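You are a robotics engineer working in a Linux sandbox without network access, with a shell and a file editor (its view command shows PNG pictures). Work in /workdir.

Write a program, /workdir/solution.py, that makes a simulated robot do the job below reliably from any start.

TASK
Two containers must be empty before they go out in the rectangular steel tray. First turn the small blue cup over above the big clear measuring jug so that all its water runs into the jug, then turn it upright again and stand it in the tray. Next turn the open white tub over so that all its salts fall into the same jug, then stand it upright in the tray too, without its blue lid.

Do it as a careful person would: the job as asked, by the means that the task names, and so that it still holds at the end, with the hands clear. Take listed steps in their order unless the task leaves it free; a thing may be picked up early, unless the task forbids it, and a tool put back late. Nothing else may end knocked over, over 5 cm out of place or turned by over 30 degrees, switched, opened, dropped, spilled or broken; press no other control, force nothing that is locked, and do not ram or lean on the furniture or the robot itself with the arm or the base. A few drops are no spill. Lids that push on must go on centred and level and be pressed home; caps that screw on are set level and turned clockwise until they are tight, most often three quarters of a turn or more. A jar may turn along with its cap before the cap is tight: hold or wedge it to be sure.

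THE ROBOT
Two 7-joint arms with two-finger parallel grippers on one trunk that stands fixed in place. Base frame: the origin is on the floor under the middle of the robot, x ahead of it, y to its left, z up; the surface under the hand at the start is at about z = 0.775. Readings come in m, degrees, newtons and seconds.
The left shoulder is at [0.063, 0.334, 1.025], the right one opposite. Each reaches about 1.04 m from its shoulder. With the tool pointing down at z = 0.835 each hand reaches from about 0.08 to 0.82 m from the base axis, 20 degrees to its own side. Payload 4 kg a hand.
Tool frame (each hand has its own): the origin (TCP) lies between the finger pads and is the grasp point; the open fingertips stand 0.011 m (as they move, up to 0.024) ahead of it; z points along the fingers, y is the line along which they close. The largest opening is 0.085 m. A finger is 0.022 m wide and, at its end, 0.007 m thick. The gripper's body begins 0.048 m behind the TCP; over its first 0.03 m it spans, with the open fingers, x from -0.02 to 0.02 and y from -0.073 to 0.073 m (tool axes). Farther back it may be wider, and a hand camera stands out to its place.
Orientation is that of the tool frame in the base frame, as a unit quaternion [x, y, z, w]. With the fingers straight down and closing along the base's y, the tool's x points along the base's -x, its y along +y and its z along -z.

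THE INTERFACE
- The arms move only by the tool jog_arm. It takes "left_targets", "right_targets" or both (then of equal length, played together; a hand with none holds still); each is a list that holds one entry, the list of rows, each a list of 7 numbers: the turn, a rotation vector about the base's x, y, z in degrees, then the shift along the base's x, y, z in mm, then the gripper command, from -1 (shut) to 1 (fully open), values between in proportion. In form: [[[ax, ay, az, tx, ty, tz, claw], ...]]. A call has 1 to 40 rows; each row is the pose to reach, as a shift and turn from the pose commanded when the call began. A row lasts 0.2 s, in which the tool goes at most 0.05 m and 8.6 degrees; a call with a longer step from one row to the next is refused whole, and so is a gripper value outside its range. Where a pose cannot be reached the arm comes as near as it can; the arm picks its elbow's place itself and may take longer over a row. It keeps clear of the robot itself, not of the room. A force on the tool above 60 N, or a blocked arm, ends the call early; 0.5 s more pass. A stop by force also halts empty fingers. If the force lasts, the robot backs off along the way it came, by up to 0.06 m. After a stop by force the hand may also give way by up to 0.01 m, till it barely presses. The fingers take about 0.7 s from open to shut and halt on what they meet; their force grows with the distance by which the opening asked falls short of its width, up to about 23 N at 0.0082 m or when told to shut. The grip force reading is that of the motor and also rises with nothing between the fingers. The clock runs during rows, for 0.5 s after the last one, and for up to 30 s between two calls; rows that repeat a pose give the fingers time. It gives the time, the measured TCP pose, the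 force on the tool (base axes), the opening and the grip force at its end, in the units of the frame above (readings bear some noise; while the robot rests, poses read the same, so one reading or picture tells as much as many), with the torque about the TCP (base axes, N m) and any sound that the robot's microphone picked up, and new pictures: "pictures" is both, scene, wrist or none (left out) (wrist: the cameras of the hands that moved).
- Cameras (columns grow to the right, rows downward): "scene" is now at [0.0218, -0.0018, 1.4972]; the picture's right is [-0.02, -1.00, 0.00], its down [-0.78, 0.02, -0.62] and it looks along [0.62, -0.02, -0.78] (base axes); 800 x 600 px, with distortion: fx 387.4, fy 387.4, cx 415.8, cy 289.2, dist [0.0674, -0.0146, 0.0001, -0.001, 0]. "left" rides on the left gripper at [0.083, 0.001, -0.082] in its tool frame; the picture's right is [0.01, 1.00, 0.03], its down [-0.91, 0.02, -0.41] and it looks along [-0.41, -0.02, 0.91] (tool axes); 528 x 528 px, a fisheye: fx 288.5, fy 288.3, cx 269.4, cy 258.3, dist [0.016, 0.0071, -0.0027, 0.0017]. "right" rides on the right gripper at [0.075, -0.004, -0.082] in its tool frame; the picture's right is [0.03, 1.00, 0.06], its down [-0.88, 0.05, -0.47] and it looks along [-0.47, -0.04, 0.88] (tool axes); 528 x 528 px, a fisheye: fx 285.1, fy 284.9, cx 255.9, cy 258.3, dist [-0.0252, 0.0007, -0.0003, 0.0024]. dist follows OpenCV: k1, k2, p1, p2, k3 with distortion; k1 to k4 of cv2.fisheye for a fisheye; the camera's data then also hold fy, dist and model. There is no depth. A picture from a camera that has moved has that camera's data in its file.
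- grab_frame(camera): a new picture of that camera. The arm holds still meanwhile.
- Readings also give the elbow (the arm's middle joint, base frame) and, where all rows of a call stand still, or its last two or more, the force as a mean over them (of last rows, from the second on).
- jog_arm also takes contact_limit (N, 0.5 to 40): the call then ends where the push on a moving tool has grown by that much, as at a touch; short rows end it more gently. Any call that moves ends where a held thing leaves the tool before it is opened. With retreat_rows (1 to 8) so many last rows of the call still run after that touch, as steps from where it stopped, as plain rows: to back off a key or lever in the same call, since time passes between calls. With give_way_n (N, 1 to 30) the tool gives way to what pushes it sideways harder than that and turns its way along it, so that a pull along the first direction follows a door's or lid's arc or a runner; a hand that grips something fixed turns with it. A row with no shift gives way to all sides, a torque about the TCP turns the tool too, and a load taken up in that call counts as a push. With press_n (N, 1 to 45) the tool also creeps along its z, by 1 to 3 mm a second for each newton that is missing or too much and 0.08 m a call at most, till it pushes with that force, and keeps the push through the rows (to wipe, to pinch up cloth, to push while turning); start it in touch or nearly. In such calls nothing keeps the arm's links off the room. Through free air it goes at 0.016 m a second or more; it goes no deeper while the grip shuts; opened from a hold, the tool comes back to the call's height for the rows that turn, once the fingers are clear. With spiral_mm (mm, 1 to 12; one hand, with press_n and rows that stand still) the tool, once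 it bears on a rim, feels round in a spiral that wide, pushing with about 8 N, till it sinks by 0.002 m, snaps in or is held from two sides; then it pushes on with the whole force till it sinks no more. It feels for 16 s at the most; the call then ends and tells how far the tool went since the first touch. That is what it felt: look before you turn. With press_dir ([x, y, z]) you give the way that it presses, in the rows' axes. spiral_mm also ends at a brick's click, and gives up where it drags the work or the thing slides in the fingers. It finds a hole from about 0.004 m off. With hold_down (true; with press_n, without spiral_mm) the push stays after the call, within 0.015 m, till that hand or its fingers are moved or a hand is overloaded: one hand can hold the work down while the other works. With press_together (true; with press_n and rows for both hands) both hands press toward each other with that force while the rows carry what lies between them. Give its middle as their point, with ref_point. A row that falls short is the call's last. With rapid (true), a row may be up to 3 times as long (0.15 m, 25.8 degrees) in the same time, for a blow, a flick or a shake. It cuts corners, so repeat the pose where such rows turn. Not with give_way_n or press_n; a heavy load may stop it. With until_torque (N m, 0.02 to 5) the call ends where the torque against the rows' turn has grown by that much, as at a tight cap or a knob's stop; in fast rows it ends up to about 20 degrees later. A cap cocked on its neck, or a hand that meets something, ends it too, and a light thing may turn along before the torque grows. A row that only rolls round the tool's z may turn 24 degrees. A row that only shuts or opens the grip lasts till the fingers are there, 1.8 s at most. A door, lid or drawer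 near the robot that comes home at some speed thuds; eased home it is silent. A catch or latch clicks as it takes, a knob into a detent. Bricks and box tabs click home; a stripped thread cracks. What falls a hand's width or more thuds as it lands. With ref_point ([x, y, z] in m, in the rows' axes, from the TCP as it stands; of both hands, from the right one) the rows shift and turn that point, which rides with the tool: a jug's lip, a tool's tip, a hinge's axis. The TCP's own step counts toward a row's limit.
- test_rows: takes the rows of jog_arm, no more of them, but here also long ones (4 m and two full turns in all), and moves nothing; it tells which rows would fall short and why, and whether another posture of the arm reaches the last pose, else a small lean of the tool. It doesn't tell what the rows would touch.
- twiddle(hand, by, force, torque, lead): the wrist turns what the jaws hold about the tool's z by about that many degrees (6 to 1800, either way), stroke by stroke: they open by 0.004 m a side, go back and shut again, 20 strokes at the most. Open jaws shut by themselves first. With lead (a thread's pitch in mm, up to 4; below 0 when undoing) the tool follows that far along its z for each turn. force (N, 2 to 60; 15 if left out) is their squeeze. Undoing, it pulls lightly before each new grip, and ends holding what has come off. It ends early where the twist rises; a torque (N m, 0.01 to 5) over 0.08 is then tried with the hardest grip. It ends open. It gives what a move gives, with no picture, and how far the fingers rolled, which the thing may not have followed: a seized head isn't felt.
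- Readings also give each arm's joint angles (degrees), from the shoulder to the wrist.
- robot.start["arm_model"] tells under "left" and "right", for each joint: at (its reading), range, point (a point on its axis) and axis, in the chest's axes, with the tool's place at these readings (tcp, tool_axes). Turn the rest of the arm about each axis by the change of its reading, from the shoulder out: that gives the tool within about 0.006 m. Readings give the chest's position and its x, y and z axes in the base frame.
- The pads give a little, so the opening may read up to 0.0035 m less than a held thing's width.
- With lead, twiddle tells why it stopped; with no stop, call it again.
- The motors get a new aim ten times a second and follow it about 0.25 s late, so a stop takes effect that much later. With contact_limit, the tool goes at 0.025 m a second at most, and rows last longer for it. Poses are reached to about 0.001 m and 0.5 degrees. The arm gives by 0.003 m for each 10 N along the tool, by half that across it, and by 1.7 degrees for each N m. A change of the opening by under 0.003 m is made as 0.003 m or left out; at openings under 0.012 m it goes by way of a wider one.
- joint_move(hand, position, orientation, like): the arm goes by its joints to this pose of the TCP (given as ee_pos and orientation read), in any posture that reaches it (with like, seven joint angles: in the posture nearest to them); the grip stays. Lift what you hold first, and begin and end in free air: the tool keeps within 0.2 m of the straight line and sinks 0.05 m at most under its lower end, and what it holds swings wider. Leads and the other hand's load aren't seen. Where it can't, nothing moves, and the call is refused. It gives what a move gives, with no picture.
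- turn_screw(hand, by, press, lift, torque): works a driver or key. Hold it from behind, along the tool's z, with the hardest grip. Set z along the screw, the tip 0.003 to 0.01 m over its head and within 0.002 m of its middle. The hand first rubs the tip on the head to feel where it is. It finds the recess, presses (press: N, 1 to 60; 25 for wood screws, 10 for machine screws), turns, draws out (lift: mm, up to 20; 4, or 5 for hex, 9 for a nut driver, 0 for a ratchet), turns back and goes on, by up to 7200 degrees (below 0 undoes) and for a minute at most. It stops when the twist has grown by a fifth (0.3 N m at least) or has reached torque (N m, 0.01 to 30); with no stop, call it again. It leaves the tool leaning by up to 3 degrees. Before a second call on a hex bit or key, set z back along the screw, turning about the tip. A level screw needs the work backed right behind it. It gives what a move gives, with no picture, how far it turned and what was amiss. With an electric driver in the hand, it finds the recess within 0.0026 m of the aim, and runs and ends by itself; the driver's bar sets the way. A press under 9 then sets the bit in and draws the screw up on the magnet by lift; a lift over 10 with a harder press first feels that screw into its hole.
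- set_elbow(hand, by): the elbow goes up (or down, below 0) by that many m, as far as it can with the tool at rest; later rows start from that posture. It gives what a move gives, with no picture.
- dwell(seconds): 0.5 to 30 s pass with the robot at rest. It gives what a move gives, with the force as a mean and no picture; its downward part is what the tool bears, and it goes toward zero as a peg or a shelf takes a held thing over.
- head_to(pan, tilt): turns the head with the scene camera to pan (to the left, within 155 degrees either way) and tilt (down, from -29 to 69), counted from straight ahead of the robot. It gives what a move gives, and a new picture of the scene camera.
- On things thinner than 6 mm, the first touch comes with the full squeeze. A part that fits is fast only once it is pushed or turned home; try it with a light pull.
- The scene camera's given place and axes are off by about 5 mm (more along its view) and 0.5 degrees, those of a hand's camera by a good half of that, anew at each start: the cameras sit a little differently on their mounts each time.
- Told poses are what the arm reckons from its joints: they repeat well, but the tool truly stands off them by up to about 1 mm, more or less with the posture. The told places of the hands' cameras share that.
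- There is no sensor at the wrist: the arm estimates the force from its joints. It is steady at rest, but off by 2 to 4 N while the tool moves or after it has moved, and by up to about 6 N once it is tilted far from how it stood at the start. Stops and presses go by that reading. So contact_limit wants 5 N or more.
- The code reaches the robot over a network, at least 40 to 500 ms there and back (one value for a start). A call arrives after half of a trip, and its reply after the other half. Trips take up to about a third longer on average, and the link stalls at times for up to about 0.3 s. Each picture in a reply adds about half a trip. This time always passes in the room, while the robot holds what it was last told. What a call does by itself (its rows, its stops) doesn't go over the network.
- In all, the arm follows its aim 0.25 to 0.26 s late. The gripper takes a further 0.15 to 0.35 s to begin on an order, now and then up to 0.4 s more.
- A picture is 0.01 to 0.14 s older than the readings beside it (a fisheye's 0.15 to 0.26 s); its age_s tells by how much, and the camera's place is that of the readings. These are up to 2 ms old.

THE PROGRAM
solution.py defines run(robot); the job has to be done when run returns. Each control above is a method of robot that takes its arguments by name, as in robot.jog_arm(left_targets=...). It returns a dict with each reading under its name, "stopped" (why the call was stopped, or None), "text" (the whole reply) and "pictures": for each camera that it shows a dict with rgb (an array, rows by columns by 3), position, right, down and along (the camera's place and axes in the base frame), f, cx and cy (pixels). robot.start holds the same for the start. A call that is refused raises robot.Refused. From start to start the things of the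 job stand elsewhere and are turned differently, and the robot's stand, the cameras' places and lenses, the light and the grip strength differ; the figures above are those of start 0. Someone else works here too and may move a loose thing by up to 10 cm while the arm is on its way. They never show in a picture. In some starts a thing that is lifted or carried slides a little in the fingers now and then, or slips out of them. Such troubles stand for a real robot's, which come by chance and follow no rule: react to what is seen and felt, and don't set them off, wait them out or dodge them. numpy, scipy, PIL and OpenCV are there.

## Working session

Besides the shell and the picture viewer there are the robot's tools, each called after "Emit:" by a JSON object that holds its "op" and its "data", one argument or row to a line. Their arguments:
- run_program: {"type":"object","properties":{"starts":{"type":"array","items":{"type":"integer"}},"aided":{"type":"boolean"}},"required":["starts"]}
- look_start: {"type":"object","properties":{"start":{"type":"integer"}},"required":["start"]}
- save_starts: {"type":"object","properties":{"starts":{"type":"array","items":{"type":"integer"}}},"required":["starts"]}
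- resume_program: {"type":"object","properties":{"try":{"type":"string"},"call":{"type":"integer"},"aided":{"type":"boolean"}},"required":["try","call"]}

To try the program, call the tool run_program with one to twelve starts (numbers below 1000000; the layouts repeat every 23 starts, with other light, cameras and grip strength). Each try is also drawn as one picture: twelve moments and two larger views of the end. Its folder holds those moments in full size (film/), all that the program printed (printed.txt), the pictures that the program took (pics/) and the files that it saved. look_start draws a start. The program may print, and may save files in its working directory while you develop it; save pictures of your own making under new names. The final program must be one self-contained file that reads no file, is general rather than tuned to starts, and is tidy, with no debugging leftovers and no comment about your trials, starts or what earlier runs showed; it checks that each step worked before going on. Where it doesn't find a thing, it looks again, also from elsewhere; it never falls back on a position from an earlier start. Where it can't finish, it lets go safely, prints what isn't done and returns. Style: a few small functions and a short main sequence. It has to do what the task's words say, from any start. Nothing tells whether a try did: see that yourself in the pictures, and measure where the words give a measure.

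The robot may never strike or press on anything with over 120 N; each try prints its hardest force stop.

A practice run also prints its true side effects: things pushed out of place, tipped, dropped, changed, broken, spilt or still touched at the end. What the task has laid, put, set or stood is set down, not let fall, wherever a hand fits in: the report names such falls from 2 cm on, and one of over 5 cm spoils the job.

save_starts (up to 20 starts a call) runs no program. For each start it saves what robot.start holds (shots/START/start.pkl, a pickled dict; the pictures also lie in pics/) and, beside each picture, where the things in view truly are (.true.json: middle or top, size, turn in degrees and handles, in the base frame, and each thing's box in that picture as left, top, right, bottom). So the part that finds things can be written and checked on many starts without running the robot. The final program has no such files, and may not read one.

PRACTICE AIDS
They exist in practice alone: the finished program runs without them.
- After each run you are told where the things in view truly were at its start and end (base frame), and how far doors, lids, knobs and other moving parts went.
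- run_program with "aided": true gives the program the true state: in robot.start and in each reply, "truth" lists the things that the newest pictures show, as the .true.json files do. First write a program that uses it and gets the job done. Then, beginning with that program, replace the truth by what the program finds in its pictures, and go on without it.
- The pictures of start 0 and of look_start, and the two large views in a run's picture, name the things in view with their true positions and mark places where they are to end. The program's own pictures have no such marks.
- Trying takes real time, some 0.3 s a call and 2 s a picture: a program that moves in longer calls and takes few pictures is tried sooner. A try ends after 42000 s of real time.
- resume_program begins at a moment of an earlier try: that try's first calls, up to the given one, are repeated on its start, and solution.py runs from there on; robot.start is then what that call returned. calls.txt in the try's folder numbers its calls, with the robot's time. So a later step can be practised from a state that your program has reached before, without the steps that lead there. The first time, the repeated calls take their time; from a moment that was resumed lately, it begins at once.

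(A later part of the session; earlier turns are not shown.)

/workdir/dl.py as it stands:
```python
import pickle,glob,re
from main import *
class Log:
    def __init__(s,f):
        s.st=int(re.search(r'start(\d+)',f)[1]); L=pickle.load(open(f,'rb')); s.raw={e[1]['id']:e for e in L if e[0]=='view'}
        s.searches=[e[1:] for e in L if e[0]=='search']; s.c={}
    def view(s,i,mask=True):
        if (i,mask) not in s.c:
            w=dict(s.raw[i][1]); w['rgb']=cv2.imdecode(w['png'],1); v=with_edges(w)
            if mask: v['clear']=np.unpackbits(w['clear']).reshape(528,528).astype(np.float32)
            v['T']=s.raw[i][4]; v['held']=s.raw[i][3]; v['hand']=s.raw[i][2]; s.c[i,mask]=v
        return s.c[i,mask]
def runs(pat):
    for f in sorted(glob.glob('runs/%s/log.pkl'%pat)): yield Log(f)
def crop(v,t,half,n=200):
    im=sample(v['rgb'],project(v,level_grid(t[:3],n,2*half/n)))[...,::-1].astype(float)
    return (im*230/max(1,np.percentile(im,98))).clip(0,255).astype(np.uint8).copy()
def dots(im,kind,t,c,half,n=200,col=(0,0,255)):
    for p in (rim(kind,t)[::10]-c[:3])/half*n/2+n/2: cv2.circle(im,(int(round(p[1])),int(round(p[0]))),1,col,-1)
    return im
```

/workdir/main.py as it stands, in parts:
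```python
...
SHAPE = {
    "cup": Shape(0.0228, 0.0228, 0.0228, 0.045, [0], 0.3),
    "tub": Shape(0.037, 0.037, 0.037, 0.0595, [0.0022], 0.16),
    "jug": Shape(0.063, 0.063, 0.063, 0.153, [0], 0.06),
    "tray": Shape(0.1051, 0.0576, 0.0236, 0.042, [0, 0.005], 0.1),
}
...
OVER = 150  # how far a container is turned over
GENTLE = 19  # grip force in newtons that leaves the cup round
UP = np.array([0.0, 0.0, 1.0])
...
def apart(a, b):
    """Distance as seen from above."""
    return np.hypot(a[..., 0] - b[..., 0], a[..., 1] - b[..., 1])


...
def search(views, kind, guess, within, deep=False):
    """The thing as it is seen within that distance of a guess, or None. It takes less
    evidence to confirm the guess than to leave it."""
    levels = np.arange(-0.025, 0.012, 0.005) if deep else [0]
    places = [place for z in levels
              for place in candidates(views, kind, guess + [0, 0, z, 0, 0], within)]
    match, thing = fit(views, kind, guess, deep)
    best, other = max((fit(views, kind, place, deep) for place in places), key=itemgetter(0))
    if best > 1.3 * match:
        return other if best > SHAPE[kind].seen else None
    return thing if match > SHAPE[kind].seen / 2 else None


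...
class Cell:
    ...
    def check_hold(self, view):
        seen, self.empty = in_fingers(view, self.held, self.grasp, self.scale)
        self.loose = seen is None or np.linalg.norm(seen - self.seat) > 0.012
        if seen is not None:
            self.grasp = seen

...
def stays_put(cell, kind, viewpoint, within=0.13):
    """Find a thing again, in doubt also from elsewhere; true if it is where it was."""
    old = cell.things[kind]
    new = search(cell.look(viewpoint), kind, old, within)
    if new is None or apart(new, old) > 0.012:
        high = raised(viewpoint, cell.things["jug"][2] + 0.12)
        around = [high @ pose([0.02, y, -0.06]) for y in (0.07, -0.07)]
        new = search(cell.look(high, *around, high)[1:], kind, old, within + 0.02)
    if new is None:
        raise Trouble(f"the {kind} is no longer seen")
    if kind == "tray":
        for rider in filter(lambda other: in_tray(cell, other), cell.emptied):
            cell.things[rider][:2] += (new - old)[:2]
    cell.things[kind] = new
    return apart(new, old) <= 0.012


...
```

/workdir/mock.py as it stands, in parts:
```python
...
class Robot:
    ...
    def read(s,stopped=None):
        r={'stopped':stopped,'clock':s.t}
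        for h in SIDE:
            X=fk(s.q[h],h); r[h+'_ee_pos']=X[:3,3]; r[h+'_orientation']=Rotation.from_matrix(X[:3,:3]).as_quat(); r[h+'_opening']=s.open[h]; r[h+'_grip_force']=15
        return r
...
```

View /workdir/v/a.png

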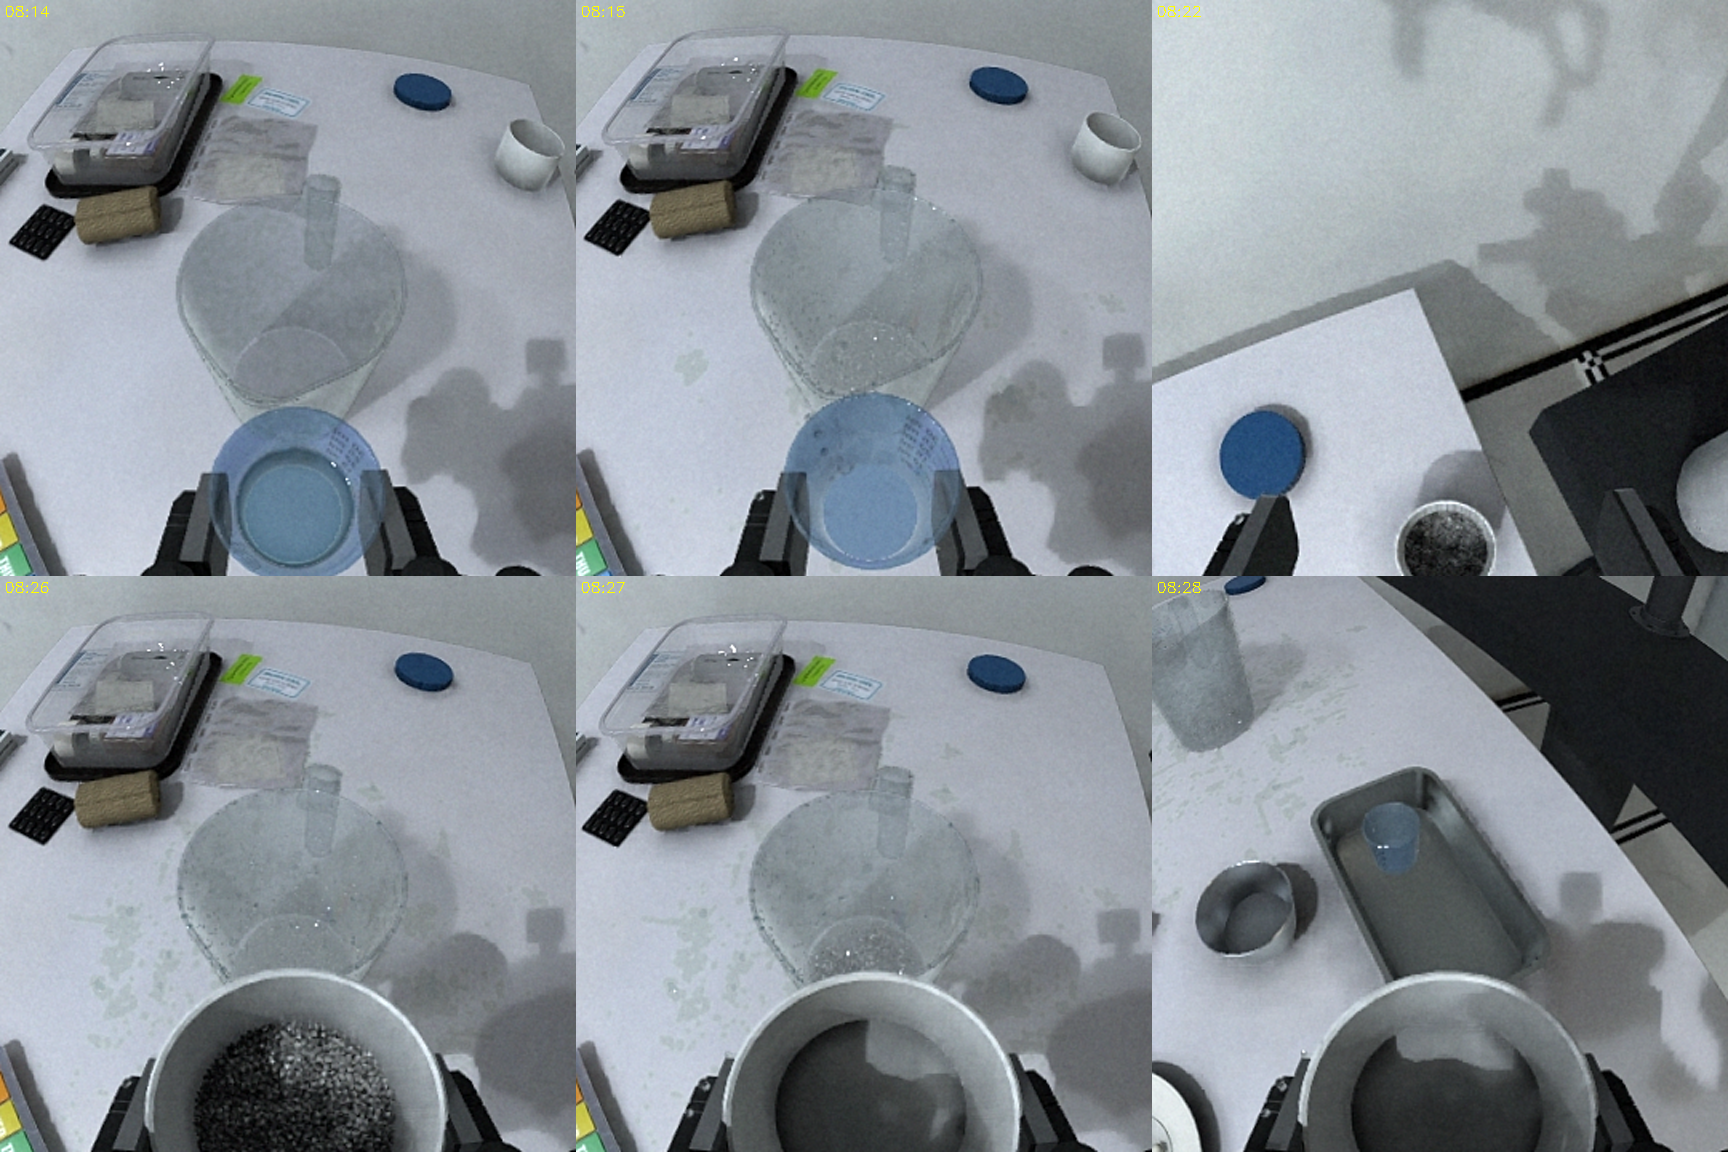

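```bash
cd /workdir && python - <<'E'
import re,glob,numpy as np
R={}
for f in sorted(glob.glob('runs/020_*/notes.txt')+glob.glob('runs/018_*/notes.txt')):
    for l in open(f):
        m=re.search(r'SEARCH (\w+) \[(.*?)\] (\S+)/(\S+) (NONE)? ?\[.*?\] moved \[(.*?)\] err \[(.*?)\] tilt (\d+)',l)
        if not m or int(m[8])>20: continue
        n=len(m[2].split(',')); mv=np.hypot(*[float(x) for x in m[6].split()][:2]); e=np.hypot(*[float(x) for x in m[7].split()][:2])
        if '018_start90' in f and float(l.split()[0])>178 or '018_start94' in f and float(l.split()[0])>95 or '018_start97' in f and float(l.split()[0])>98: continue
        R.setdefault((m[1],n),[]).append((float(m[3]),float(m[4]),e))
        if n<10 and (mv>10 or m[5] or e>5): print(f[5:-10],l.split()[0],m[1],m[2],m[3],m[4],m[5],'moved %.0f err %.1f'%(mv,e))
for k,r in sorted(R.items()):
    r=np.array(r); print(k,len(r),'q',np.sort(r[:,0])[:4],'ratio',np.sort(r[:,0]/(r[:,1]+1e-3))[:3].round(2),'err',r[:,2].mean().round(1),r[:,2].max().round(1))
E
grep -c "would fall short" runs/020_*/notes.txt | tr '\n' ' '; grep -h "heard" runs/020_*/notes.txt | cut -c1-60,150-330
```

```text
018_start92 123.6 tub 18 0.22 0.11 None moved 9 err 5.6
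018_start92 142.7 jug 22 0.04 0.04 NONE moved 5 err 3.6
018_start96 129.4 jug 22 0.06 0.01 NONE moved 5 err 3.8
018_start98 171.5 tray 24 0.11 0.06 None moved 4 err 7.5
020_start104 132.2 cup 17 0.64 0.14 None moved 12 err 2.6
020_start104 141.8 cup 19, 20, 21 0.67 0.13 None moved 12 err 2.2
020_start108 97.5 tray 16 0.07 0.06 NONE moved 7 err 5.7
020_start97 174.7 tub 26 0.22 0.00 None moved 11 err 0.9
('cup', 1) 115 q [0.34 0.39 0.39 0.4 ] ratio [2.18 2.24 2.24] err 1.1 3.8
('cup', 3) 1 q [0.67] ratio [5.11] err 2.2 2.2
('cup', 10) 51 q [0.37 0.45 0.47 0.49] ratio [2.12 2.38 2.44] err 1.9 5.2
('jug', 1) 52 q [0.04 0.04 0.05 0.06] ratio [0.98 1.9  1.94] err 1.7 3.8
('jug', 3) 2 q [0.06 0.09] ratio [1.46 4.29] err 2.7 3.1
('jug', 10) 27 q [0.08 0.11 0.12 0.12] ratio [1.57 2.3  2.35] err 1.8 4.5
('tray', 1) 45 q [0.07 0.08 0.1  0.11] ratio [1.15 1.39 1.54] err 1.9 7.5
('tray', 3) 1 q [0.14] ratio [1.73] err 1.7 1.7
('tray', 10) 27 q [0.19 0.2  0.2  0.21] ratio [1.52 1.57 1.63] err 2.0 4.3
('tub', 1) 99 q [0.13 0.13 0.14 0.15] ratio [0.99 1.57 1.61] err 1.2 5.6
('tub', 10) 27 q [0.24 0.25 0.25 0.25] ratio [1.61 1.66 1.98] err 1.7 4.4
runs/020_start102/notes.txt:0 runs/020_start103/notes.txt:0 runs/020_start104/notes.txt:0 runs/020_start105/notes.txt:0 runs/020_start106/notes.txt:0 runs/020_start107/notes.txt:0 runs/020_start108/notes.txt:0 runs/020_start109/notes.txt:0 runs/020_start110/notes.txt:0 runs/020_start90/notes.txt:0 runs/020_start94/notes.txt:0 runs/020_start97/notes.txt:0 
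```

```bash
cd /workdir && export OMP_NUM_THREADS=1 && python - <<'E'
s=open('main.py').read()
def rep(a,b):
    global s
    assert s.count(a)==1,a
    s=s.replace(a,b)
rep('''        return other if best > SHAPE[kind].seen else None
    return thing if match > SHAPE[kind].seen / 2 else None
''','''        match, thing = best, other
    needed = SHAPE[kind].seen * (0.5 if apart(thing, guess) <= NEAR else 1)
    return thing if match > needed else None
''')
rep("apart(new, old) > 0.012","apart(new, old) > NEAR")
rep("apart(new, old) <= 0.012","apart(new, old) <= NEAR")
rep("self.seat) > 0.012","self.seat) > NEAR")
rep("GENTLE = 19 ","NEAR = 0.012  # a thing seen within this distance of its place has stayed there\nGENTLE = 19 ")
open('main.py','w').write(s)
E
cat > t44.py <<'E'
import sys,main
from dl import *
cv2.setNumThreads(1)
n=0
for L in runs(sys.argv[1]):
    for ids,k,g,w,deep,b,q,t in L.searches:
        if len(ids)<10 and t[1]<20 and q<2*SHAPE[k].seen and k!='cup':
            r=search([L.view(i) for i in ids],k,g,w); n+=1
            if r is None or apart(r,t[0])>.006: print(L.st,k,ids,'%.2f'%q,None if r is None else (1000*apart(r,t[0])).round(1))
print(n)
E
python t44.py '018_*' > v/a0.txt & python t44.py '020_*'; wait; cat v/a0.txt; python -m pyflakes main.py 2>&1 | head; sed -n '/^def approach/,$p' main.py
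```

```text
46
98 tray [24] 0.11 7.5
48
python3.13: No module named pyflakes
def approach(cell, kind, plan):
    """Close in on a step's thing till it and the grasp are seen to stay put; gives the way.
    A full container that has slid far in the fingers is first put down and taken anew."""
    for _ in range(6):
        if cell.may_spill:
            let_go(cell)
            take(cell, kind)
        step, planned = plan(cell, kind), cell.grasp
        way = set_out(cell, kind, step)
        viewpoints = pose(place_of(cell, step)) @ way[:step.looks]
        if all(stays_put(cell, step.kind, view) for view in viewpoints) and not cell.may_spill:
            return pose(place_of(cell, step)) @ way @ pose(planned - cell.grasp)
    raise Trouble(f"the {step.kind} or the grasp does not stay put")


def choose_hand(cell, kind):
    """Go on with the hand that has the easier work with a container."""
    plans = {taking: 4, standing: 1} | ({} if kind in cell.emptied else {pouring: 2})
    last, cost = cell.hand, {}
    for cell.hand in SIDE:
        cost[cell.hand] = 5 * cell.failures[cell.hand] + 0.5 * (cell.hand != last) + sum(
            weight * options(cell, kind, plan(cell, kind))[0][0] for plan, weight in plans.items())
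    cell.hand, easier = last, min(cost, key=cost.get)
    if easier != last:
        cell.park()
        cell.hand = easier
    cell.unpark()


def take(cell, kind):
    cell.grasp = best_grasp(kind)
    choose_hand(cell, kind)
    *_, above, around = approach(cell, kind, taking)
    cell.move(above)
    cell.lower(around, 0.004)
    cell.grip(2 * SHAPE[kind].radius * cell.scale - HOLD[kind].squeeze)
    cell.held, cell.seat = kind, cell.grasp
    cell.look(cell.tool)
    if cell.loose:
        raise Trouble(f"the {kind} does not sit well in the fingers")
    cell.home, cell.seat = cell.tool, cell.grasp


def release(cell):
    """Open the fingers just enough to draw them up past what stands between them."""
    width = 2 * SHAPE[cell.held].radius * cell.scale if cell.held else cell.opening
    cell.held, cell.home, cell.loose = None, None, False
    cell.grip(width + 0.005)
    if cell.opening < cell.asked - 0.0005:  # they press on the tray's sides and would lift it
        cell.grip(width + 0.002)
    cell.move(pose(0.05 * UP) @ cell.tool, step=0.015)
    cell.asked = OPEN


def let_go(cell):
    """Free the hand; a container that it still holds is stood back where it was taken."""
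    if cell.gripping and cell.home is not None:
        down = pose(-0.008 * UP) @ cell.home @ pose(cell.seat - cell.grasp)
        cell.move(*overhead(cell, pose(0.07 * UP) @ down))
        cell.lower(down, 0.04)
    release(cell)


def pour(cell, kind):
    """Turn the held container over above the jug and upright again, till it looks empty."""
    for _ in range(3):
        viewpoint, *tipping = approach(cell, kind, pouring)
        cell.move(tipping[0], step=0.025)
        cell.move(*tipping[1:], rapid=True)
        cell.robot.dwell(seconds=1.5)
        cell.move(*tipping[::-2], rapid=True)
        cell.look(viewpoint)
        if cell.empty:
            cell.emptied.append(kind)
            return
    raise Trouble(f"the {kind} is not empty yet")


def stand_in_tray(cell, kind):
    viewpoint, above, down = approach(cell, kind, standing)
    cell.move(above)
    cell.lower(down, 0.03)
    cell.things[kind][:2] = carried(cell.tool, cell.grasp)[:2]
    cell.things[kind][2] = cell.table + (TRAY_FLOOR + SHAPE[kind].height) * cell.scale
    release(cell)
    for placed in cell.emptied:
        stays_put(cell, placed, viewpoint, within=0.06)
        if not in_tray(cell, placed):
            raise Trouble(f"the {placed} does not stand in the tray")


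def left_to_do(cell):
    return [kind for kind in HOLD if kind not in cell.emptied or not in_tray(cell, kind)]


def run(robot):
    cell, slipped = Cell(robot), False
    for attempt in range(5):
        try:
            if cell.held:
                let_go(cell)
            if not slipped:
                survey(cell, attempt)
            for kind in left_to_do(cell):
                take(cell, kind)
                if kind not in cell.emptied:
                    pour(cell, kind)
                stand_in_tray(cell, kind)
            cell.rise()
            return
        except (Trouble, robot.Refused) as trouble:
            print(f"Attempt {attempt + 1} ended: {trouble}")
            slipped = cell.held and not cell.gripping
            with suppress(Trouble, robot.Refused):
                let_go(cell)
                cell.rise()
    for kind in left_to_do(cell) or HOLD:
        state = "seen in the tray" if kind in cell.emptied else "emptied, nor in the tray"
        print(f"Not done: the {kind} is not {state}")
```

```bash
cd /workdir && export OMP_NUM_THREADS=1 && python mock.py 0 5 | tail -1 && cp main.py solution.py && cp main.py main_v5.py && awk 'length>99' solution.py; python - <<'E'
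import ast,re
s=open('solution.py').read(); t=ast.parse(s)
names=[a.asname or a.name for n in t.body if isinstance(n,(ast.Import,ast.ImportFrom)) for a in n.names]+[n.name for n in ast.walk(t) if isinstance(n,ast.FunctionDef)]
print([n for n in names if len(re.findall(r'\b%s\b'%n,s))<2])
E
```

```text
5 ll t177 fail0 short0 lim {6: 2} elbow z1.30 y-0.41..0.58 jug0.10 pour q6 47
['__init__']
```

Emit:
{"op": "run_program", "data": {
  "starts": [111,112,113,114,115,116,117,118,119,120,121,122]
}}

```text
start 111: the program ran to its end; ended at 175 s after 110 calls; force stops 0; side effects: none; picture: runs/021_start111/film.png
truly, at the start (base frame, m): blue dosing cup middle [0.501, -0.302, 0.779], turned -169.0 degrees; measuring jug middle [0.776, 0.044, 0.833], turned 83.0 degrees; dressing tray top [0.463, 0.384, 0.76], turned 47.0 degrees; salts tub middle [0.449, -0.228, 0.786], turned -80.0 degrees
truly, at the end (base frame, m): blue dosing cup middle [0.431, 0.348, 0.782], turned -136.0 degrees; measuring jug middle [0.776, 0.044, 0.833], turned 83.0 degrees; dressing tray top [0.463, 0.384, 0.76], turned 47.0 degrees; salts tub middle [0.491, 0.4, 0.789], turned -51.0 degrees; dressing tray middle [0.463, 0.384, 0.778], turned 47.0 degrees; teaspoon middle [0.607, 0.484, 0.764], turned -61.0 degrees
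truly, parts that move: Sunday lid turns from 0 (shut) to 125 (open) degrees: -0 at the start, -0 to -0 on the way, -0 at the end; Saturday lid turns from 0 (shut) to 125 (open) degrees: -0 at the start, -0 to -0 on the way, -0 at the end; Friday lid turns from 0 (shut) to 125 (open) degrees: -0 at the start, -0 to -0 on the way, -0 at the end; Thursday lid turns from 0 (shut) to 125 (open) degrees: -0 at the start, -0 to -0 on the way, -0 at the end; Wednesday lid turns from 0 (shut) to 125 (open) degrees: -0 at the start, -0 to -0 on the way, -0 at the end; Tuesday lid turns from 0 (shut) to 125 (open) degrees: -0 at the start, -0 to -0 on the way, -0 at the end; Monday lid turns from 0 (shut) to 125 (open) degrees: -0 at the start, -0 to -0 on the way, -0 at the end

start 112: the program ran to its end; ended at 199 s after 116 calls; force stops 0; side effects: none; picture: runs/021_start112/film.png
truly, at the start (base frame, m): blue dosing cup middle [0.327, 0.0, 0.706], turned 68.0 degrees; measuring jug middle [0.557, 0.086, 0.754], turned 85.0 degrees; dressing tray top [0.362, 0.322, 0.69], turned 89.0 degrees; salts tub middle [0.285, -0.086, 0.712], turned 117.0 degrees
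truly, at the end (base frame, m): blue dosing cup middle [0.365, 0.288, 0.709], turned 103.0 degrees; measuring jug middle [0.557, 0.086, 0.754], turned 85.0 degrees; dressing tray top [0.363, 0.322, 0.69], turned 89.0 degrees; salts tub middle [0.364, 0.353, 0.715], turned 114.0 degrees; dressing tray middle [0.363, 0.322, 0.705], turned 89.0 degrees; teaspoon middle [0.523, 0.508, 0.693], turned -55.0 degrees; steel gallipot middle [0.497, 0.3, 0.703], turned -153.0 degrees; lid middle [0.742, 0.46, 0.807], turned -48.0 degrees
truly, parts that move: Saturday lid turns from 0 (shut) to 125 (open) degrees: -0 at the start, -0 to -0 on the way, -0 at the end; Sunday lid turns from 0 (shut) to 125 (open) degrees: -0 at the start, -0 to -0 on the way, -0 at the end; Friday lid turns from 0 (shut) to 125 (open) degrees: -0 at the start, -0 to -0 on the way, -0 at the end; Thursday lid turns from 0 (shut) to 125 (open) degrees: -0 at the start, -0 to -0 on the way, -0 at the end; Wednesday lid turns from 0 (shut) to 125 (open) degrees: -0 at the start, -0 to -0 on the way, -0 at the end; Tuesday lid turns from 0 (shut) to 125 (open) degrees: -0 at the start, -0 to -0 on the way, -0 at the end; Monday lid turns from 0 (shut) to 125 (open) degrees: -0 at the start, -0 to -0 on the way, -0 at the end; hand gel pump bottle pump slides from 0 (shut) to 12 (open) mm: -0 at the start, -0 to -0 on the way, -0 at the end

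start 113: the program ran to its end; ended at 180 s after 110 calls; force stops 0; side effects: none; picture: runs/021_start113/film.png
truly, at the start (base frame, m): blue dosing cup middle [0.433, -0.304, 0.694], turned -102.0 degrees; measuring jug middle [0.558, 0.003, 0.742], turned 85.0 degrees; dressing tray top [0.577, 0.322, 0.678], turned -114.0 degrees; salts tub middle [0.548, -0.16, 0.701], turned 65.0 degrees; dressing tray middle [0.577, 0.322, 0.693], turned -114.0 degrees
truly, at the end (base frame, m): blue dosing cup middle [0.559, 0.278, 0.697], turned -84.0 degrees; measuring jug middle [0.558, 0.003, 0.742], turned 85.0 degrees; dressing tray top [0.575, 0.322, 0.678], turned -114.0 degrees; salts tub middle [0.591, 0.355, 0.703], turned 71.0 degrees; dressing tray middle [0.575, 0.322, 0.693], turned -114.0 degrees; steel gallipot middle [0.731, 0.261, 0.691], turned -135.0 degrees; Sunday lid middle [0.761, 0.166, 0.697], turned to -0.0 degrees (shut 0.0, open 125.0); Saturday lid middle [0.774, 0.145, 0.697], turned to -0.0 degrees (shut 0.0, open 125.0)
truly, parts that move: Sunday lid turns from 0 (shut) to 125 (open) degrees: -0 at the start, -0 to -0 on the way, -0 at the end; Saturday lid turns from 0 (shut) to 125 (open) degrees: -0 at the start, -0 to -0 on the way, -0 at the end; Friday lid turns from 0 (shut) to 125 (open) degrees: -0 at the start, -0 to -0 on the way, -0 at the end; Thursday lid turns from 0 (shut) to 125 (open) degrees: -0 at the start, -0 to -0 on the way, -0 at the end; Wednesday lid turns from 0 (shut) to 125 (open) degrees: -0 at the start, -0 to -0 on the way, -0 at the end; Tuesday lid turns from 0 (shut) to 125 (open) degrees: -0 at the start, -0 to -0 on the way, -0 at the end; Monday lid turns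 from 0 (shut) to 125 (open) degrees: -0 at the start, -0 to -0 on the way, -0 at the end; thermometer key slides from 0 (shut) to 2 (open) mm: -0 at the start, -0 to -0 on the way, -0 at the end

start 114: the program ran to its end; ended at 192 s after 106 calls; force stops 0; side effects: none; picture: runs/021_start114/film.png
truly, at the start (base frame, m): blue dosing cup middle [0.511, -0.025, 0.73], turned -86.0 degrees; measuring jug middle [0.807, 0.129, 0.779], turned 41.0 degrees; dressing tray top [0.475, 0.28, 0.713], turned -5.0 degrees; salts tub middle [0.474, -0.312, 0.736], turned 176.0 degrees
truly, at the end (base frame, m): blue dosing cup middle [0.522, 0.283, 0.733], turned -67.0 degrees; measuring jug middle [0.807, 0.129, 0.779], turned 41.0 degrees; dressing tray top [0.475, 0.282, 0.713], turned -4.0 degrees; salts tub middle [0.446, 0.28, 0.739], turned -156.0 degrees; dressing tray middle [0.475, 0.282, 0.729], turned -4.0 degrees
truly, parts that move: Sunday lid turns from 0 (shut) to 125 (open) degrees: -0 at the start, -0 to -0 on the way, -0 at the end; Saturday lid turns from 0 (shut) to 125 (open) degrees: -0 at the start, -0 to -0 on the way, -0 at the end; Friday lid turns from 0 (shut) to 125 (open) degrees: -0 at the start, -0 to -0 on the way, -0 at the end; Thursday lid turns from 0 (shut) to 125 (open) degrees: -0 at the start, -0 to -0 on the way, -0 at the end; Wednesday lid turns from 0 (shut) to 125 (open) degrees: -0 at the start, -0 to -0 on the way, -0 at the end; Tuesday lid turns from 0 (shut) to 125 (open) degrees: -0 at the start, -0 to -0 on the way, -0 at the end; Monday lid turns from 0 (shut) to 125 (open) degrees: -0 at the start, -0 to -0 on the way, -0 at the end; tweezer arm turns from 0 (shut)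 to 2 (open) degrees: -0 at the start, -0 to -0 on the way, -0 at the end

start 115: the program ran to its end; ended at 192 s after 106 calls; force stops 0; side effects: none; picture: runs/021_start115/film.png
truly, at the start (base frame, m): blue dosing cup middle [0.421, -0.154, 0.797], turned -179.0 degrees; measuring jug middle [0.66, -0.118, 0.852], turned 85.0 degrees; dressing tray top [0.338, 0.365, 0.779], turned 18.0 degrees; salts tub middle [0.36, -0.386, 0.805], turned 174.0 degrees
truly, at the end (base frame, m): blue dosing cup middle [0.388, 0.381, 0.801], turned -143.0 degrees; measuring jug middle [0.66, -0.118, 0.852], turned 85.0 degrees; dressing tray top [0.338, 0.365, 0.779], turned 18.0 degrees; salts tub middle [0.304, 0.355, 0.808], turned -150.0 degrees; dressing tray middle [0.338, 0.365, 0.796], turned 18.0 degrees; teaspoon middle [0.521, 0.369, 0.783], turned -95.0 degrees
truly, parts that move: Monday lid turns from 0 (shut) to 125 (open) degrees: -0 at the start, -0 to -0 on the way, -0 at the end; Tuesday lid turns from 0 (shut) to 125 (open) degrees: -0 at the start, -0 to -0 on the way, -0 at the end; Wednesday lid turns from 0 (shut) to 125 (open) degrees: -0 at the start, -0 to -0 on the way, -0 at the end; Thursday lid turns from 0 (shut) to 125 (open) degrees: -0 at the start, -0 to -0 on the way, -0 at the end; Friday lid turns from 0 (shut) to 125 (open) degrees: -0 at the start, -0 to -0 on the way, -0 at the end; Saturday lid turns from 0 (shut) to 125 (open) degrees: -0 at the start, -0 to -0 on the way, -0 at the end; Sunday lid turns from 0 (shut) to 125 (open) degrees: -0 at the start, -0 to -0 on the way, -0 at the end; thermometer key slides from 0 (shut) to 2 (open) mm: -0 at the start, -0 to -0 on the way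, -0 at the end

start 116: the program ran to its end; ended at 203 s after 106 calls; force stops 0; side effects: none; picture: runs/021_start116/film.png
truly, at the start (base frame, m): blue dosing cup middle [0.47, -0.283, 0.804], turned -19.0 degrees; measuring jug middle [0.563, 0.016, 0.859], turned -102.0 degrees; dressing tray top [0.279, 0.216, 0.785], turned -90.0 degrees; salts tub middle [0.243, -0.331, 0.812], turned -21.0 degrees; Sunday lid middle [0.496, 0.201, 0.807], turned to -0.0 degrees (shut 0.0, open 125.0); dressing tray middle [0.279, 0.216, 0.803], turned -90.0 degrees; Saturday lid middle [0.521, 0.19, 0.807], turned to -0.0 degrees (shut 0.0, open 125.0); Friday lid middle [0.547, 0.179, 0.807], turned to -0.0 degrees (shut 0.0, open 125.0); Thursday lid middle [0.572, 0.167, 0.807], turned to -0.0 degrees (shut 0.0, open 125.0); Wednesday lid middle [0.597, 0.156, 0.807], turned to -0.0 degrees (shut 0.0, open 125.0)
truly, at the end (base frame, m): blue dosing cup middle [0.28, 0.165, 0.807], turned -55.0 degrees; measuring jug middle [0.563, 0.016, 0.859], turned -102.0 degrees; dressing tray top [0.279, 0.216, 0.785], turned -90.0 degrees; salts tub middle [0.28, 0.255, 0.815], turned -27.0 degrees; steel gallipot middle [0.476, 0.301, 0.801], turned -148.0 degrees; teaspoon middle [0.473, 0.429, 0.789], turned -39.0 degrees; dressing tray middle [0.279, 0.216, 0.803], turned -90.0 degrees; Sunday lid middle [0.496, 0.201, 0.807], turned to -0.0 degrees (shut 0.0, open 125.0); Saturday lid middle [0.521, 0.19, 0.807], turned to -0.0 degrees (shut 0.0, open 125.0); vitamin capsule middle [0.606, 0.34, 0.793], turned -131.0 degrees; Friday lid middle [0.547, 0.179, 0.807], turned to -0.0 degrees (shut 0.0, open 125.0); capsule dish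 middle [0.619, 0.333, 0.792], turned 167.0 degrees; vitamin capsule middle [0.624, 0.318, 0.793], turned 153.0 degrees; vitamin capsule middle [0.633, 0.343, 0.793], turned 172.0 degrees; Thursday lid middle [0.572, 0.167, 0.807], turned to -0.0 degrees (shut 0.0, open 125.0); pill box middle [0.571, 0.166, 0.793], turned 156.0 degrees
truly, parts that move: Sunday lid turns from 0 (shut) to 125 (open) degrees: -0 at the start, -0 to -0 on the way, -0 at the end; Saturday lid turns from 0 (shut) to 125 (open) degrees: -0 at the start, -0 to -0 on the way, -0 at the end; Friday lid turns from 0 (shut) to 125 (open) degrees: -0 at the start, -0 to -0 on the way, -0 at the end; Thursday lid turns from 0 (shut) to 125 (open) degrees: -0 at the start, -0 to -0 on the way, -0 at the end; Wednesday lid turns from 0 (shut) to 125 (open) degrees: -0 at the start, -0 to -0 on the way, -0 at the end; Monday lid turns from 0 (shut) to 125 (open) degrees: -0 at the start, -0 to -0 on the way, -0 at the end; Tuesday lid turns from 0 (shut) to 125 (open) degrees: -0 at the start, -0 to -0 on the way, -0 at the end; tweezer arm turns from 0 (shut) to 2 (open) degrees: -0 at the start, -0 to -0 on the way, -0 at the end

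start 117: the program ran to its end; ended at 191 s after 110 calls; force stops 0; side effects: none; picture: runs/021_start117/film.png
truly, at the start (base frame, m): blue dosing cup middle [0.641, -0.059, 0.794], turned -167.0 degrees; measuring jug middle [0.75, 0.085, 0.848], turned 114.0 degrees; dressing tray top [0.604, 0.427, 0.775], turned -142.0 degrees; salts tub middle [0.58, -0.395, 0.801], turned -164.0 degrees
truly, at the end (base frame, m): blue dosing cup middle [0.56, 0.394, 0.797], turned -158.0 degrees; measuring jug middle [0.75, 0.085, 0.848], turned 114.0 degrees; dressing tray top [0.601, 0.425, 0.775], turned -142.0 degrees; salts tub middle [0.629, 0.446, 0.804], turned -167.0 degrees; dressing tray middle [0.601, 0.425, 0.792], turned -142.0 degrees; teaspoon middle [0.8, 0.54, 0.779], turned -84.0 degrees; steel gallipot middle [0.775, 0.34, 0.79], turned -147.0 degrees
truly, parts that move: Sunday lid turns from 0 (shut) to 125 (open) degrees: -0 at the start, -0 to -0 on the way, -0 at the end; Saturday lid turns from 0 (shut) to 125 (open) degrees: -0 at the start, -0 to -0 on the way, -0 at the end; Friday lid turns from 0 (shut) to 125 (open) degrees: -0 at the start, -0 to -0 on the way, -0 at the end; Thursday lid turns from 0 (shut) to 125 (open) degrees: -0 at the start, -0 to -0 on the way, -0 at the end; Wednesday lid turns from 0 (shut) to 125 (open) degrees: -0 at the start, -0 to -0 on the way, -0 at the end; Tuesday lid turns from 0 (shut) to 125 (open) degrees: -0 at the start, -0 to -0 on the way, -0 at the end; Monday lid turns from 0 (shut) to 125 (open) degrees: -0 at the start, -0 to -0 on the way, -0 at the end

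start 118: the program ran to its end; ended at 190 s after 106 calls; force stops 0; side effects: none; picture: runs/021_start118/film.png
truly, at the start (base frame, m): blue dosing cup middle [0.56, -0.185, 0.805], turned -175.0 degrees; measuring jug middle [0.351, -0.04, 0.859], turned -59.0 degrees; dressing tray top [0.364, 0.352, 0.786], turned 150.0 degrees; salts tub middle [0.297, -0.363, 0.812], turned 55.0 degrees; Sunday lid middle [0.534, 0.143, 0.808], turned to -0.0 degrees (shut 0.0, open 125.0); Saturday lid middle [0.56, 0.135, 0.808], turned to -0.0 degrees (shut 0.0, open 125.0); dressing tray middle [0.364, 0.352, 0.803], turned 150.0 degrees
truly, at the end (base frame, m): blue dosing cup middle [0.412, 0.325, 0.808], turned -162.0 degrees; measuring jug middle [0.351, -0.04, 0.859], turned -59.0 degrees; dressing tray top [0.364, 0.352, 0.786], turned 150.0 degrees; salts tub middle [0.336, 0.368, 0.815], turned 85.0 degrees; dressing tray middle [0.364, 0.352, 0.803], turned 150.0 degrees; teaspoon middle [0.54, 0.438, 0.79], turned -117.0 degrees
truly, parts that move: Sunday lid turns from 0 (shut) to 125 (open) degrees: -0 at the start, -0 to -0 on the way, -0 at the end; Saturday lid turns from 0 (shut) to 125 (open) degrees: -0 at the start, -0 to -0 on the way, -0 at the end; Tuesday lid turns from 0 (shut) to 125 (open) degrees: -0 at the start, -0 to -0 on the way, -0 at the end; Wednesday lid turns from 0 (shut) to 125 (open) degrees: -0 at the start, -0 to -0 on the way, -0 at the end; Monday lid turns from 0 (shut) to 125 (open) degrees: -0 at the start, -0 to -0 on the way, -0 at the end; Thursday lid turns from 0 (shut) to 125 (open) degrees: -0 at the start, -0 to -0 on the way, -0 at the end; Friday lid turns from 0 (shut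) to 125 (open) degrees: -0 at the start, -0 to -0 on the way, -0 at the end; tweezer arm turns from 0 (shut) to 2 (open) degrees: -0 at the start, -0 to -0 on the way, -0 at the end

start 119: the program ran to its end; ended at 191 s after 106 calls; force stops 0; side effects: none; picture: runs/021_start119/film.png
truly, at the start (base frame, m): blue dosing cup middle [0.302, -0.302, 0.785], turned -87.0 degrees; measuring jug middle [0.391, 0.099, 0.839], turned 168.0 degrees; dressing tray top [0.394, 0.32, 0.767], turned 106.0 degrees; salts tub middle [0.438, -0.108, 0.793], turned -134.0 degrees; Sunday lid middle [0.567, 0.173, 0.788], turned to -0.0 degrees (shut 0.0, open 125.0); dressing tray middle [0.394, 0.32, 0.784], turned 106.0 degrees; Saturday lid middle [0.594, 0.178, 0.788], turned to -0.0 degrees (shut 0.0, open 125.0); steel gallipot middle [0.523, 0.326, 0.782], turned -166.0 degrees; Friday lid middle [0.621, 0.184, 0.788], turned to -0.0 degrees (shut 0.0, open 125.0); Thursday lid middle [0.647, 0.189, 0.788], turned to -0.0 degrees (shut 0.0, open 125.0)
truly, at the end (base frame, m): blue dosing cup middle [0.409, 0.269, 0.788], turned -62.0 degrees; measuring jug middle [0.391, 0.099, 0.839], turned 168.0 degrees; dressing tray top [0.394, 0.32, 0.767], turned 106.0 degrees; salts tub middle [0.385, 0.351, 0.796], turned -106.0 degrees; teaspoon middle [0.533, 0.51, 0.77], turned -41.0 degrees; dressing tray middle [0.394, 0.32, 0.784], turned 106.0 degrees; steel gallipot middle [0.523, 0.326, 0.782], turned -166.0 degrees; lid middle [0.793, 0.511, 0.9], turned -89.0 degrees; vitamin capsule middle [0.693, 0.409, 0.774], turned -98.0 degrees; vitamin capsule middle [0.714, 0.426, 0.774], turned -155.0 degrees; capsule dish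 middle [0.708, 0.409, 0.774], turned -160.0 degrees
truly, parts that move: Sunday lid turns from 0 (shut) to 125 (open) degrees: -0 at the start, -0 to -0 on the way, -0 at the end; Saturday lid turns from 0 (shut) to 125 (open) degrees: -0 at the start, -0 to -0 on the way, -0 at the end; Friday lid turns from 0 (shut) to 125 (open) degrees: -0 at the start, -0 to -0 on the way, -0 at the end; Thursday lid turns from 0 (shut) to 125 (open) degrees: -0 at the start, -0 to -0 on the way, -0 at the end; Wednesday lid turns from 0 (shut) to 125 (open) degrees: -0 at the start, -0 to -0 on the way, -0 at the end; Tuesday lid turns from 0 (shut) to 125 (open) degrees: -0 at the start, -0 to -0 on the way, -0 at the end; Monday lid turns from 0 (shut) to 125 (open) degrees: -0 at the start, -0 to -0 on the way, -0 at the end; tweezer arm turns from 0 (shut) to 2 (open) degrees: -0 at the start, -0 to -0 on the way, -0 at the end

start 120: the program ran to its end; ended at 172 s after 106 calls; force stops 0; side effects: none; picture: runs/021_start120/film.png
truly, at the start (base frame, m): blue dosing cup middle [0.277, -0.02, 0.808], turned 8.0 degrees; measuring jug middle [0.536, 0.046, 0.863], turned 155.0 degrees; dressing tray top [0.309, 0.434, 0.789], turned -62.0 degrees; salts tub middle [0.279, -0.193, 0.816], turned 60.0 degrees; Sunday lid middle [0.473, 0.218, 0.812], turned to -0.0 degrees (shut 0.0, open 125.0); Saturday lid middle [0.5, 0.223, 0.812], turned to -0.0 degrees (shut 0.0, open 125.0); Friday lid middle [0.527, 0.229, 0.812], turned to -0.0 degrees (shut 0.0, open 125.0); dressing tray middle [0.309, 0.434, 0.807], turned -62.0 degrees; steel gallipot middle [0.52, 0.329, 0.805], turned 170.0 degrees; Thursday lid middle [0.555, 0.235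, 0.812], turned to -0.0 degrees (shut 0.0, open 125.0); Wednesday lid middle [0.582, 0.241, 0.812], turned to -0.0 degrees (shut 0.0, open 125.0); pill box middle [0.555, 0.234, 0.798], turned -168.0 degrees
truly, at the end (base frame, m): blue dosing cup middle [0.335, 0.384, 0.812], turned 62.0 degrees; measuring jug middle [0.536, 0.046, 0.863], turned 155.0 degrees; dressing tray top [0.309, 0.434, 0.789], turned -62.0 degrees; salts tub middle [0.292, 0.467, 0.819], turned 84.0 degrees; dressing tray middle [0.309, 0.434, 0.807], turned -62.0 degrees; teaspoon middle [0.511, 0.509, 0.793], turned -64.0 degrees; digital thermometer middle [0.559, 0.604, 0.793], turned 173.0 degrees
truly, parts that move: Sunday lid turns from 0 (shut) to 125 (open) degrees: -0 at the start, -0 to -0 on the way, -0 at the end; Saturday lid turns from 0 (shut) to 125 (open) degrees: -0 at the start, -0 to -0 on the way, -0 at the end; Friday lid turns from 0 (shut) to 125 (open) degrees: -0 at the start, -0 to -0 on the way, -0 at the end; Thursday lid turns from 0 (shut) to 125 (open) degrees: -0 at the start, -0 to -0 on the way, -0 at the end; Wednesday lid turns from 0 (shut) to 125 (open) degrees: -0 at the start, -0 to -0 on the way, -0 at the end; Tuesday lid turns from 0 (shut) to 125 (open) degrees: -0 at the start, -0 to -0 on the way, -0 at the end; Monday lid turns from 0 (shut) to 125 (open) degrees: -0 at the start, -0 to -0 on the way, -0 at the end; tweezer arm turns from 0 (shut) to 2 (open) degrees: -0 at the start, -0 to -0 on the way, -0 at the end

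start 121: the program ran to its end; ended at 190 s after 106 calls; force stops 0; side effects: none; picture: runs/021_start121/film.png
truly, at the start (base frame, m): blue dosing cup middle [0.751, -0.144, 0.728], turned 29.0 degrees; measuring jug middle [0.843, 0.033, 0.777], turned 180.0 degrees; dressing tray top [0.677, 0.365, 0.711], turned 89.0 degrees; salts tub middle [0.587, -0.352, 0.734], turned -41.0 degrees
truly, at the end (base frame, m): blue dosing cup middle [0.68, 0.321, 0.731], turned 41.0 degrees; measuring jug middle [0.843, 0.033, 0.777], turned 180.0 degrees; dressing tray top [0.678, 0.365, 0.711], turned 89.0 degrees; salts tub middle [0.682, 0.395, 0.737], turned -11.0 degrees; dressing tray middle [0.678, 0.365, 0.727], turned 89.0 degrees
truly, parts that move: Sunday lid turns from 0 (shut) to 125 (open) degrees: -0 at the start, -0 to -0 on the way, -0 at the end; Saturday lid turns from 0 (shut) to 125 (open) degrees: -0 at the start, -0 to -0 on the way, -0 at the end; Friday lid turns from 0 (shut) to 125 (open) degrees: -0 at the start, -0 to -0 on the way, -0 at the end; Thursday lid turns from 0 (shut) to 125 (open) degrees: -0 at the start, -0 to -0 on the way, -0 at the end; Wednesday lid turns from 0 (shut) to 125 (open) degrees: -0 at the start, -0 to -0 on the way, -0 at the end; Tuesday lid turns from 0 (shut) to 125 (open) degrees: -0 at the start, -0 to -0 on the way, -0 at the end; Monday lid turns from 0 (shut) to 125 (open) degrees: -0 at the start, -0 to -0 on the way, -0 at the end; tweezer arm turns from 0 (shut) to 2 (open) degrees: -0 at the start, -0 to -0 on the way, -0 at the end

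start 122: the program ran to its end; ended at 210 s after 107 calls; force stops 0; side effects: none; picture: runs/021_start122/film.png
truly, at the start (base frame, m): blue dosing cup middle [0.262, -0.313, 0.813], turned -24.0 degrees; measuring jug middle [0.473, 0.023, 0.868], turned -36.0 degrees; dressing tray top [0.285, 0.456, 0.794], turned 6.0 degrees; salts tub middle [0.267, -0.064, 0.82], turned -147.0 degrees; dressing tray middle [0.285, 0.456, 0.812], turned 6.0 degrees; Sunday lid middle [0.476, 0.165, 0.816], turned to -0.0 degrees (shut 0.0, open 125.0); steel gallipot middle [0.491, 0.293, 0.81], turned -144.0 degrees; Saturday lid middle [0.502, 0.173, 0.816], turned to -0.0 degrees (shut 0.0, open 125.0); Friday lid middle [0.529, 0.181, 0.816], turned to -0.0 degrees (shut 0.0, open 125.0)
truly, at the end (base frame, m): blue dosing cup middle [0.334, 0.468, 0.816], turned 28.0 degrees; measuring jug middle [0.473, 0.023, 0.868], turned -36.0 degrees; dressing tray top [0.287, 0.459, 0.794], turned 7.0 degrees; salts tub middle [0.25, 0.454, 0.824], turned -111.0 degrees; dressing tray middle [0.287, 0.459, 0.812], turned 7.0 degrees
truly, parts that move: Sunday lid turns from 0 (shut) to 125 (open) degrees: -0 at the start, -0 to -0 on the way, -0 at the end; Saturday lid turns from 0 (shut) to 125 (open) degrees: -0 at the start, -0 to -0 on the way, -0 at the end; Friday lid turns from 0 (shut) to 125 (open) degrees: -0 at the start, -0 to -0 on the way, -0 at the end; Thursday lid turns from 0 (shut) to 125 (open) degrees: -0 at the start, -0 to -0 on the way, -0 at the end; Wednesday lid turns from 0 (shut) to 125 (open) degrees: -0 at the start, -0 to -0 on the way, -0 at the end; Tuesday lid turns from 0 (shut) to 125 (open) degrees: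 -0 at the start, -0 to -0 on the way, -0 at the end; Monday lid turns from 0 (shut) to 125 (open) degrees: -0 at the start, -0 to -0 on the way, -0 at the end; tweezer arm turns from 0 (shut) to 2 (open) degrees: -0 at the start, -0 to -0 on the way, -0 at the end
```

```bash
cd /workdir && cmp solution.py main_v5.py && wc solution.py && ls runs | tail -14 && ls runs/021_start111 runs/021_start111/pics runs/021_start111/film && cat mont.py
```

```text
  735  4167 31973 solution.py
020_start94
020_start97
021_start111
021_start112
021_start113
021_start114
021_start115
021_start116
021_start117
021_start118
021_start119
021_start120
021_start121
021_start122
runs/021_start111:
calls.txt
film
film.png
pics
printed.txt
solution.py

runs/021_start111/film:
00_0s.png
01_11s.png
02_30s.png
03_46s.png
04_57s.png
05_78s.png
06_90s.png
07_107s.png
08_120s.png
09_135s.png
10_160s.png
11_175s.png

runs/021_start111/pics:
000_left.json
000_left.png
000_right.json
000_right.png
000_scene.json
000_scene.png
006_right.json
006_right.png
008_right.json
008_right.png
011_right.json
011_right.png
013_right.json
013_right.png
015_right.json
015_right.png
019_left.json
019_left.png
021_left.json
021_left.png
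024_left.json
024_left.png
026_left.json
026_left.png
028_left.json
028_left.png
040_right.json
040_right.png
042_right.json
042_right.png
044_right.json
044_right.png
051_right.json
051_right.png
058_right.json
058_right.png
066_right.json
066_right.png
073_right.json
073_right.png
081_right.json
081_right.png
092_left.json
092_left.png
095_left.json
095_left.png
097_left.json
097_left.png
103_left.json
103_left.png
110_left.json
110_left.png
118_left.json
118_left.png
125_left.json
125_left.png
132_left.json
132_left.png
134_left.json
134_left.png
import cv2,numpy as np,sys
def montage(ims,cols,out,labels=None):
    h=max(i.shape[0] for i in ims); w=max(i.shape[1] for i in ims)
    rows=(len(ims)+cols-1)//cols
    M=np.zeros((rows*h,cols*w,3),np.uint8)
    for k,i in enumerate(ims):
        if i.ndim==2: i=cv2.cvtColor(i,cv2.COLOR_GRAY2BGR)
        i=i.copy()
        if labels is not None: cv2.putText(i,str(labels[k]),(4,16),cv2.FONT_HERSHEY_SIMPLEX,0.5,(0,255,255),1)
        M[k//cols*h:k//cols*h+i.shape[0],k%cols*w:k%cols*w+i.shape[1]]=i
    cv2.imwrite(out,M)
```

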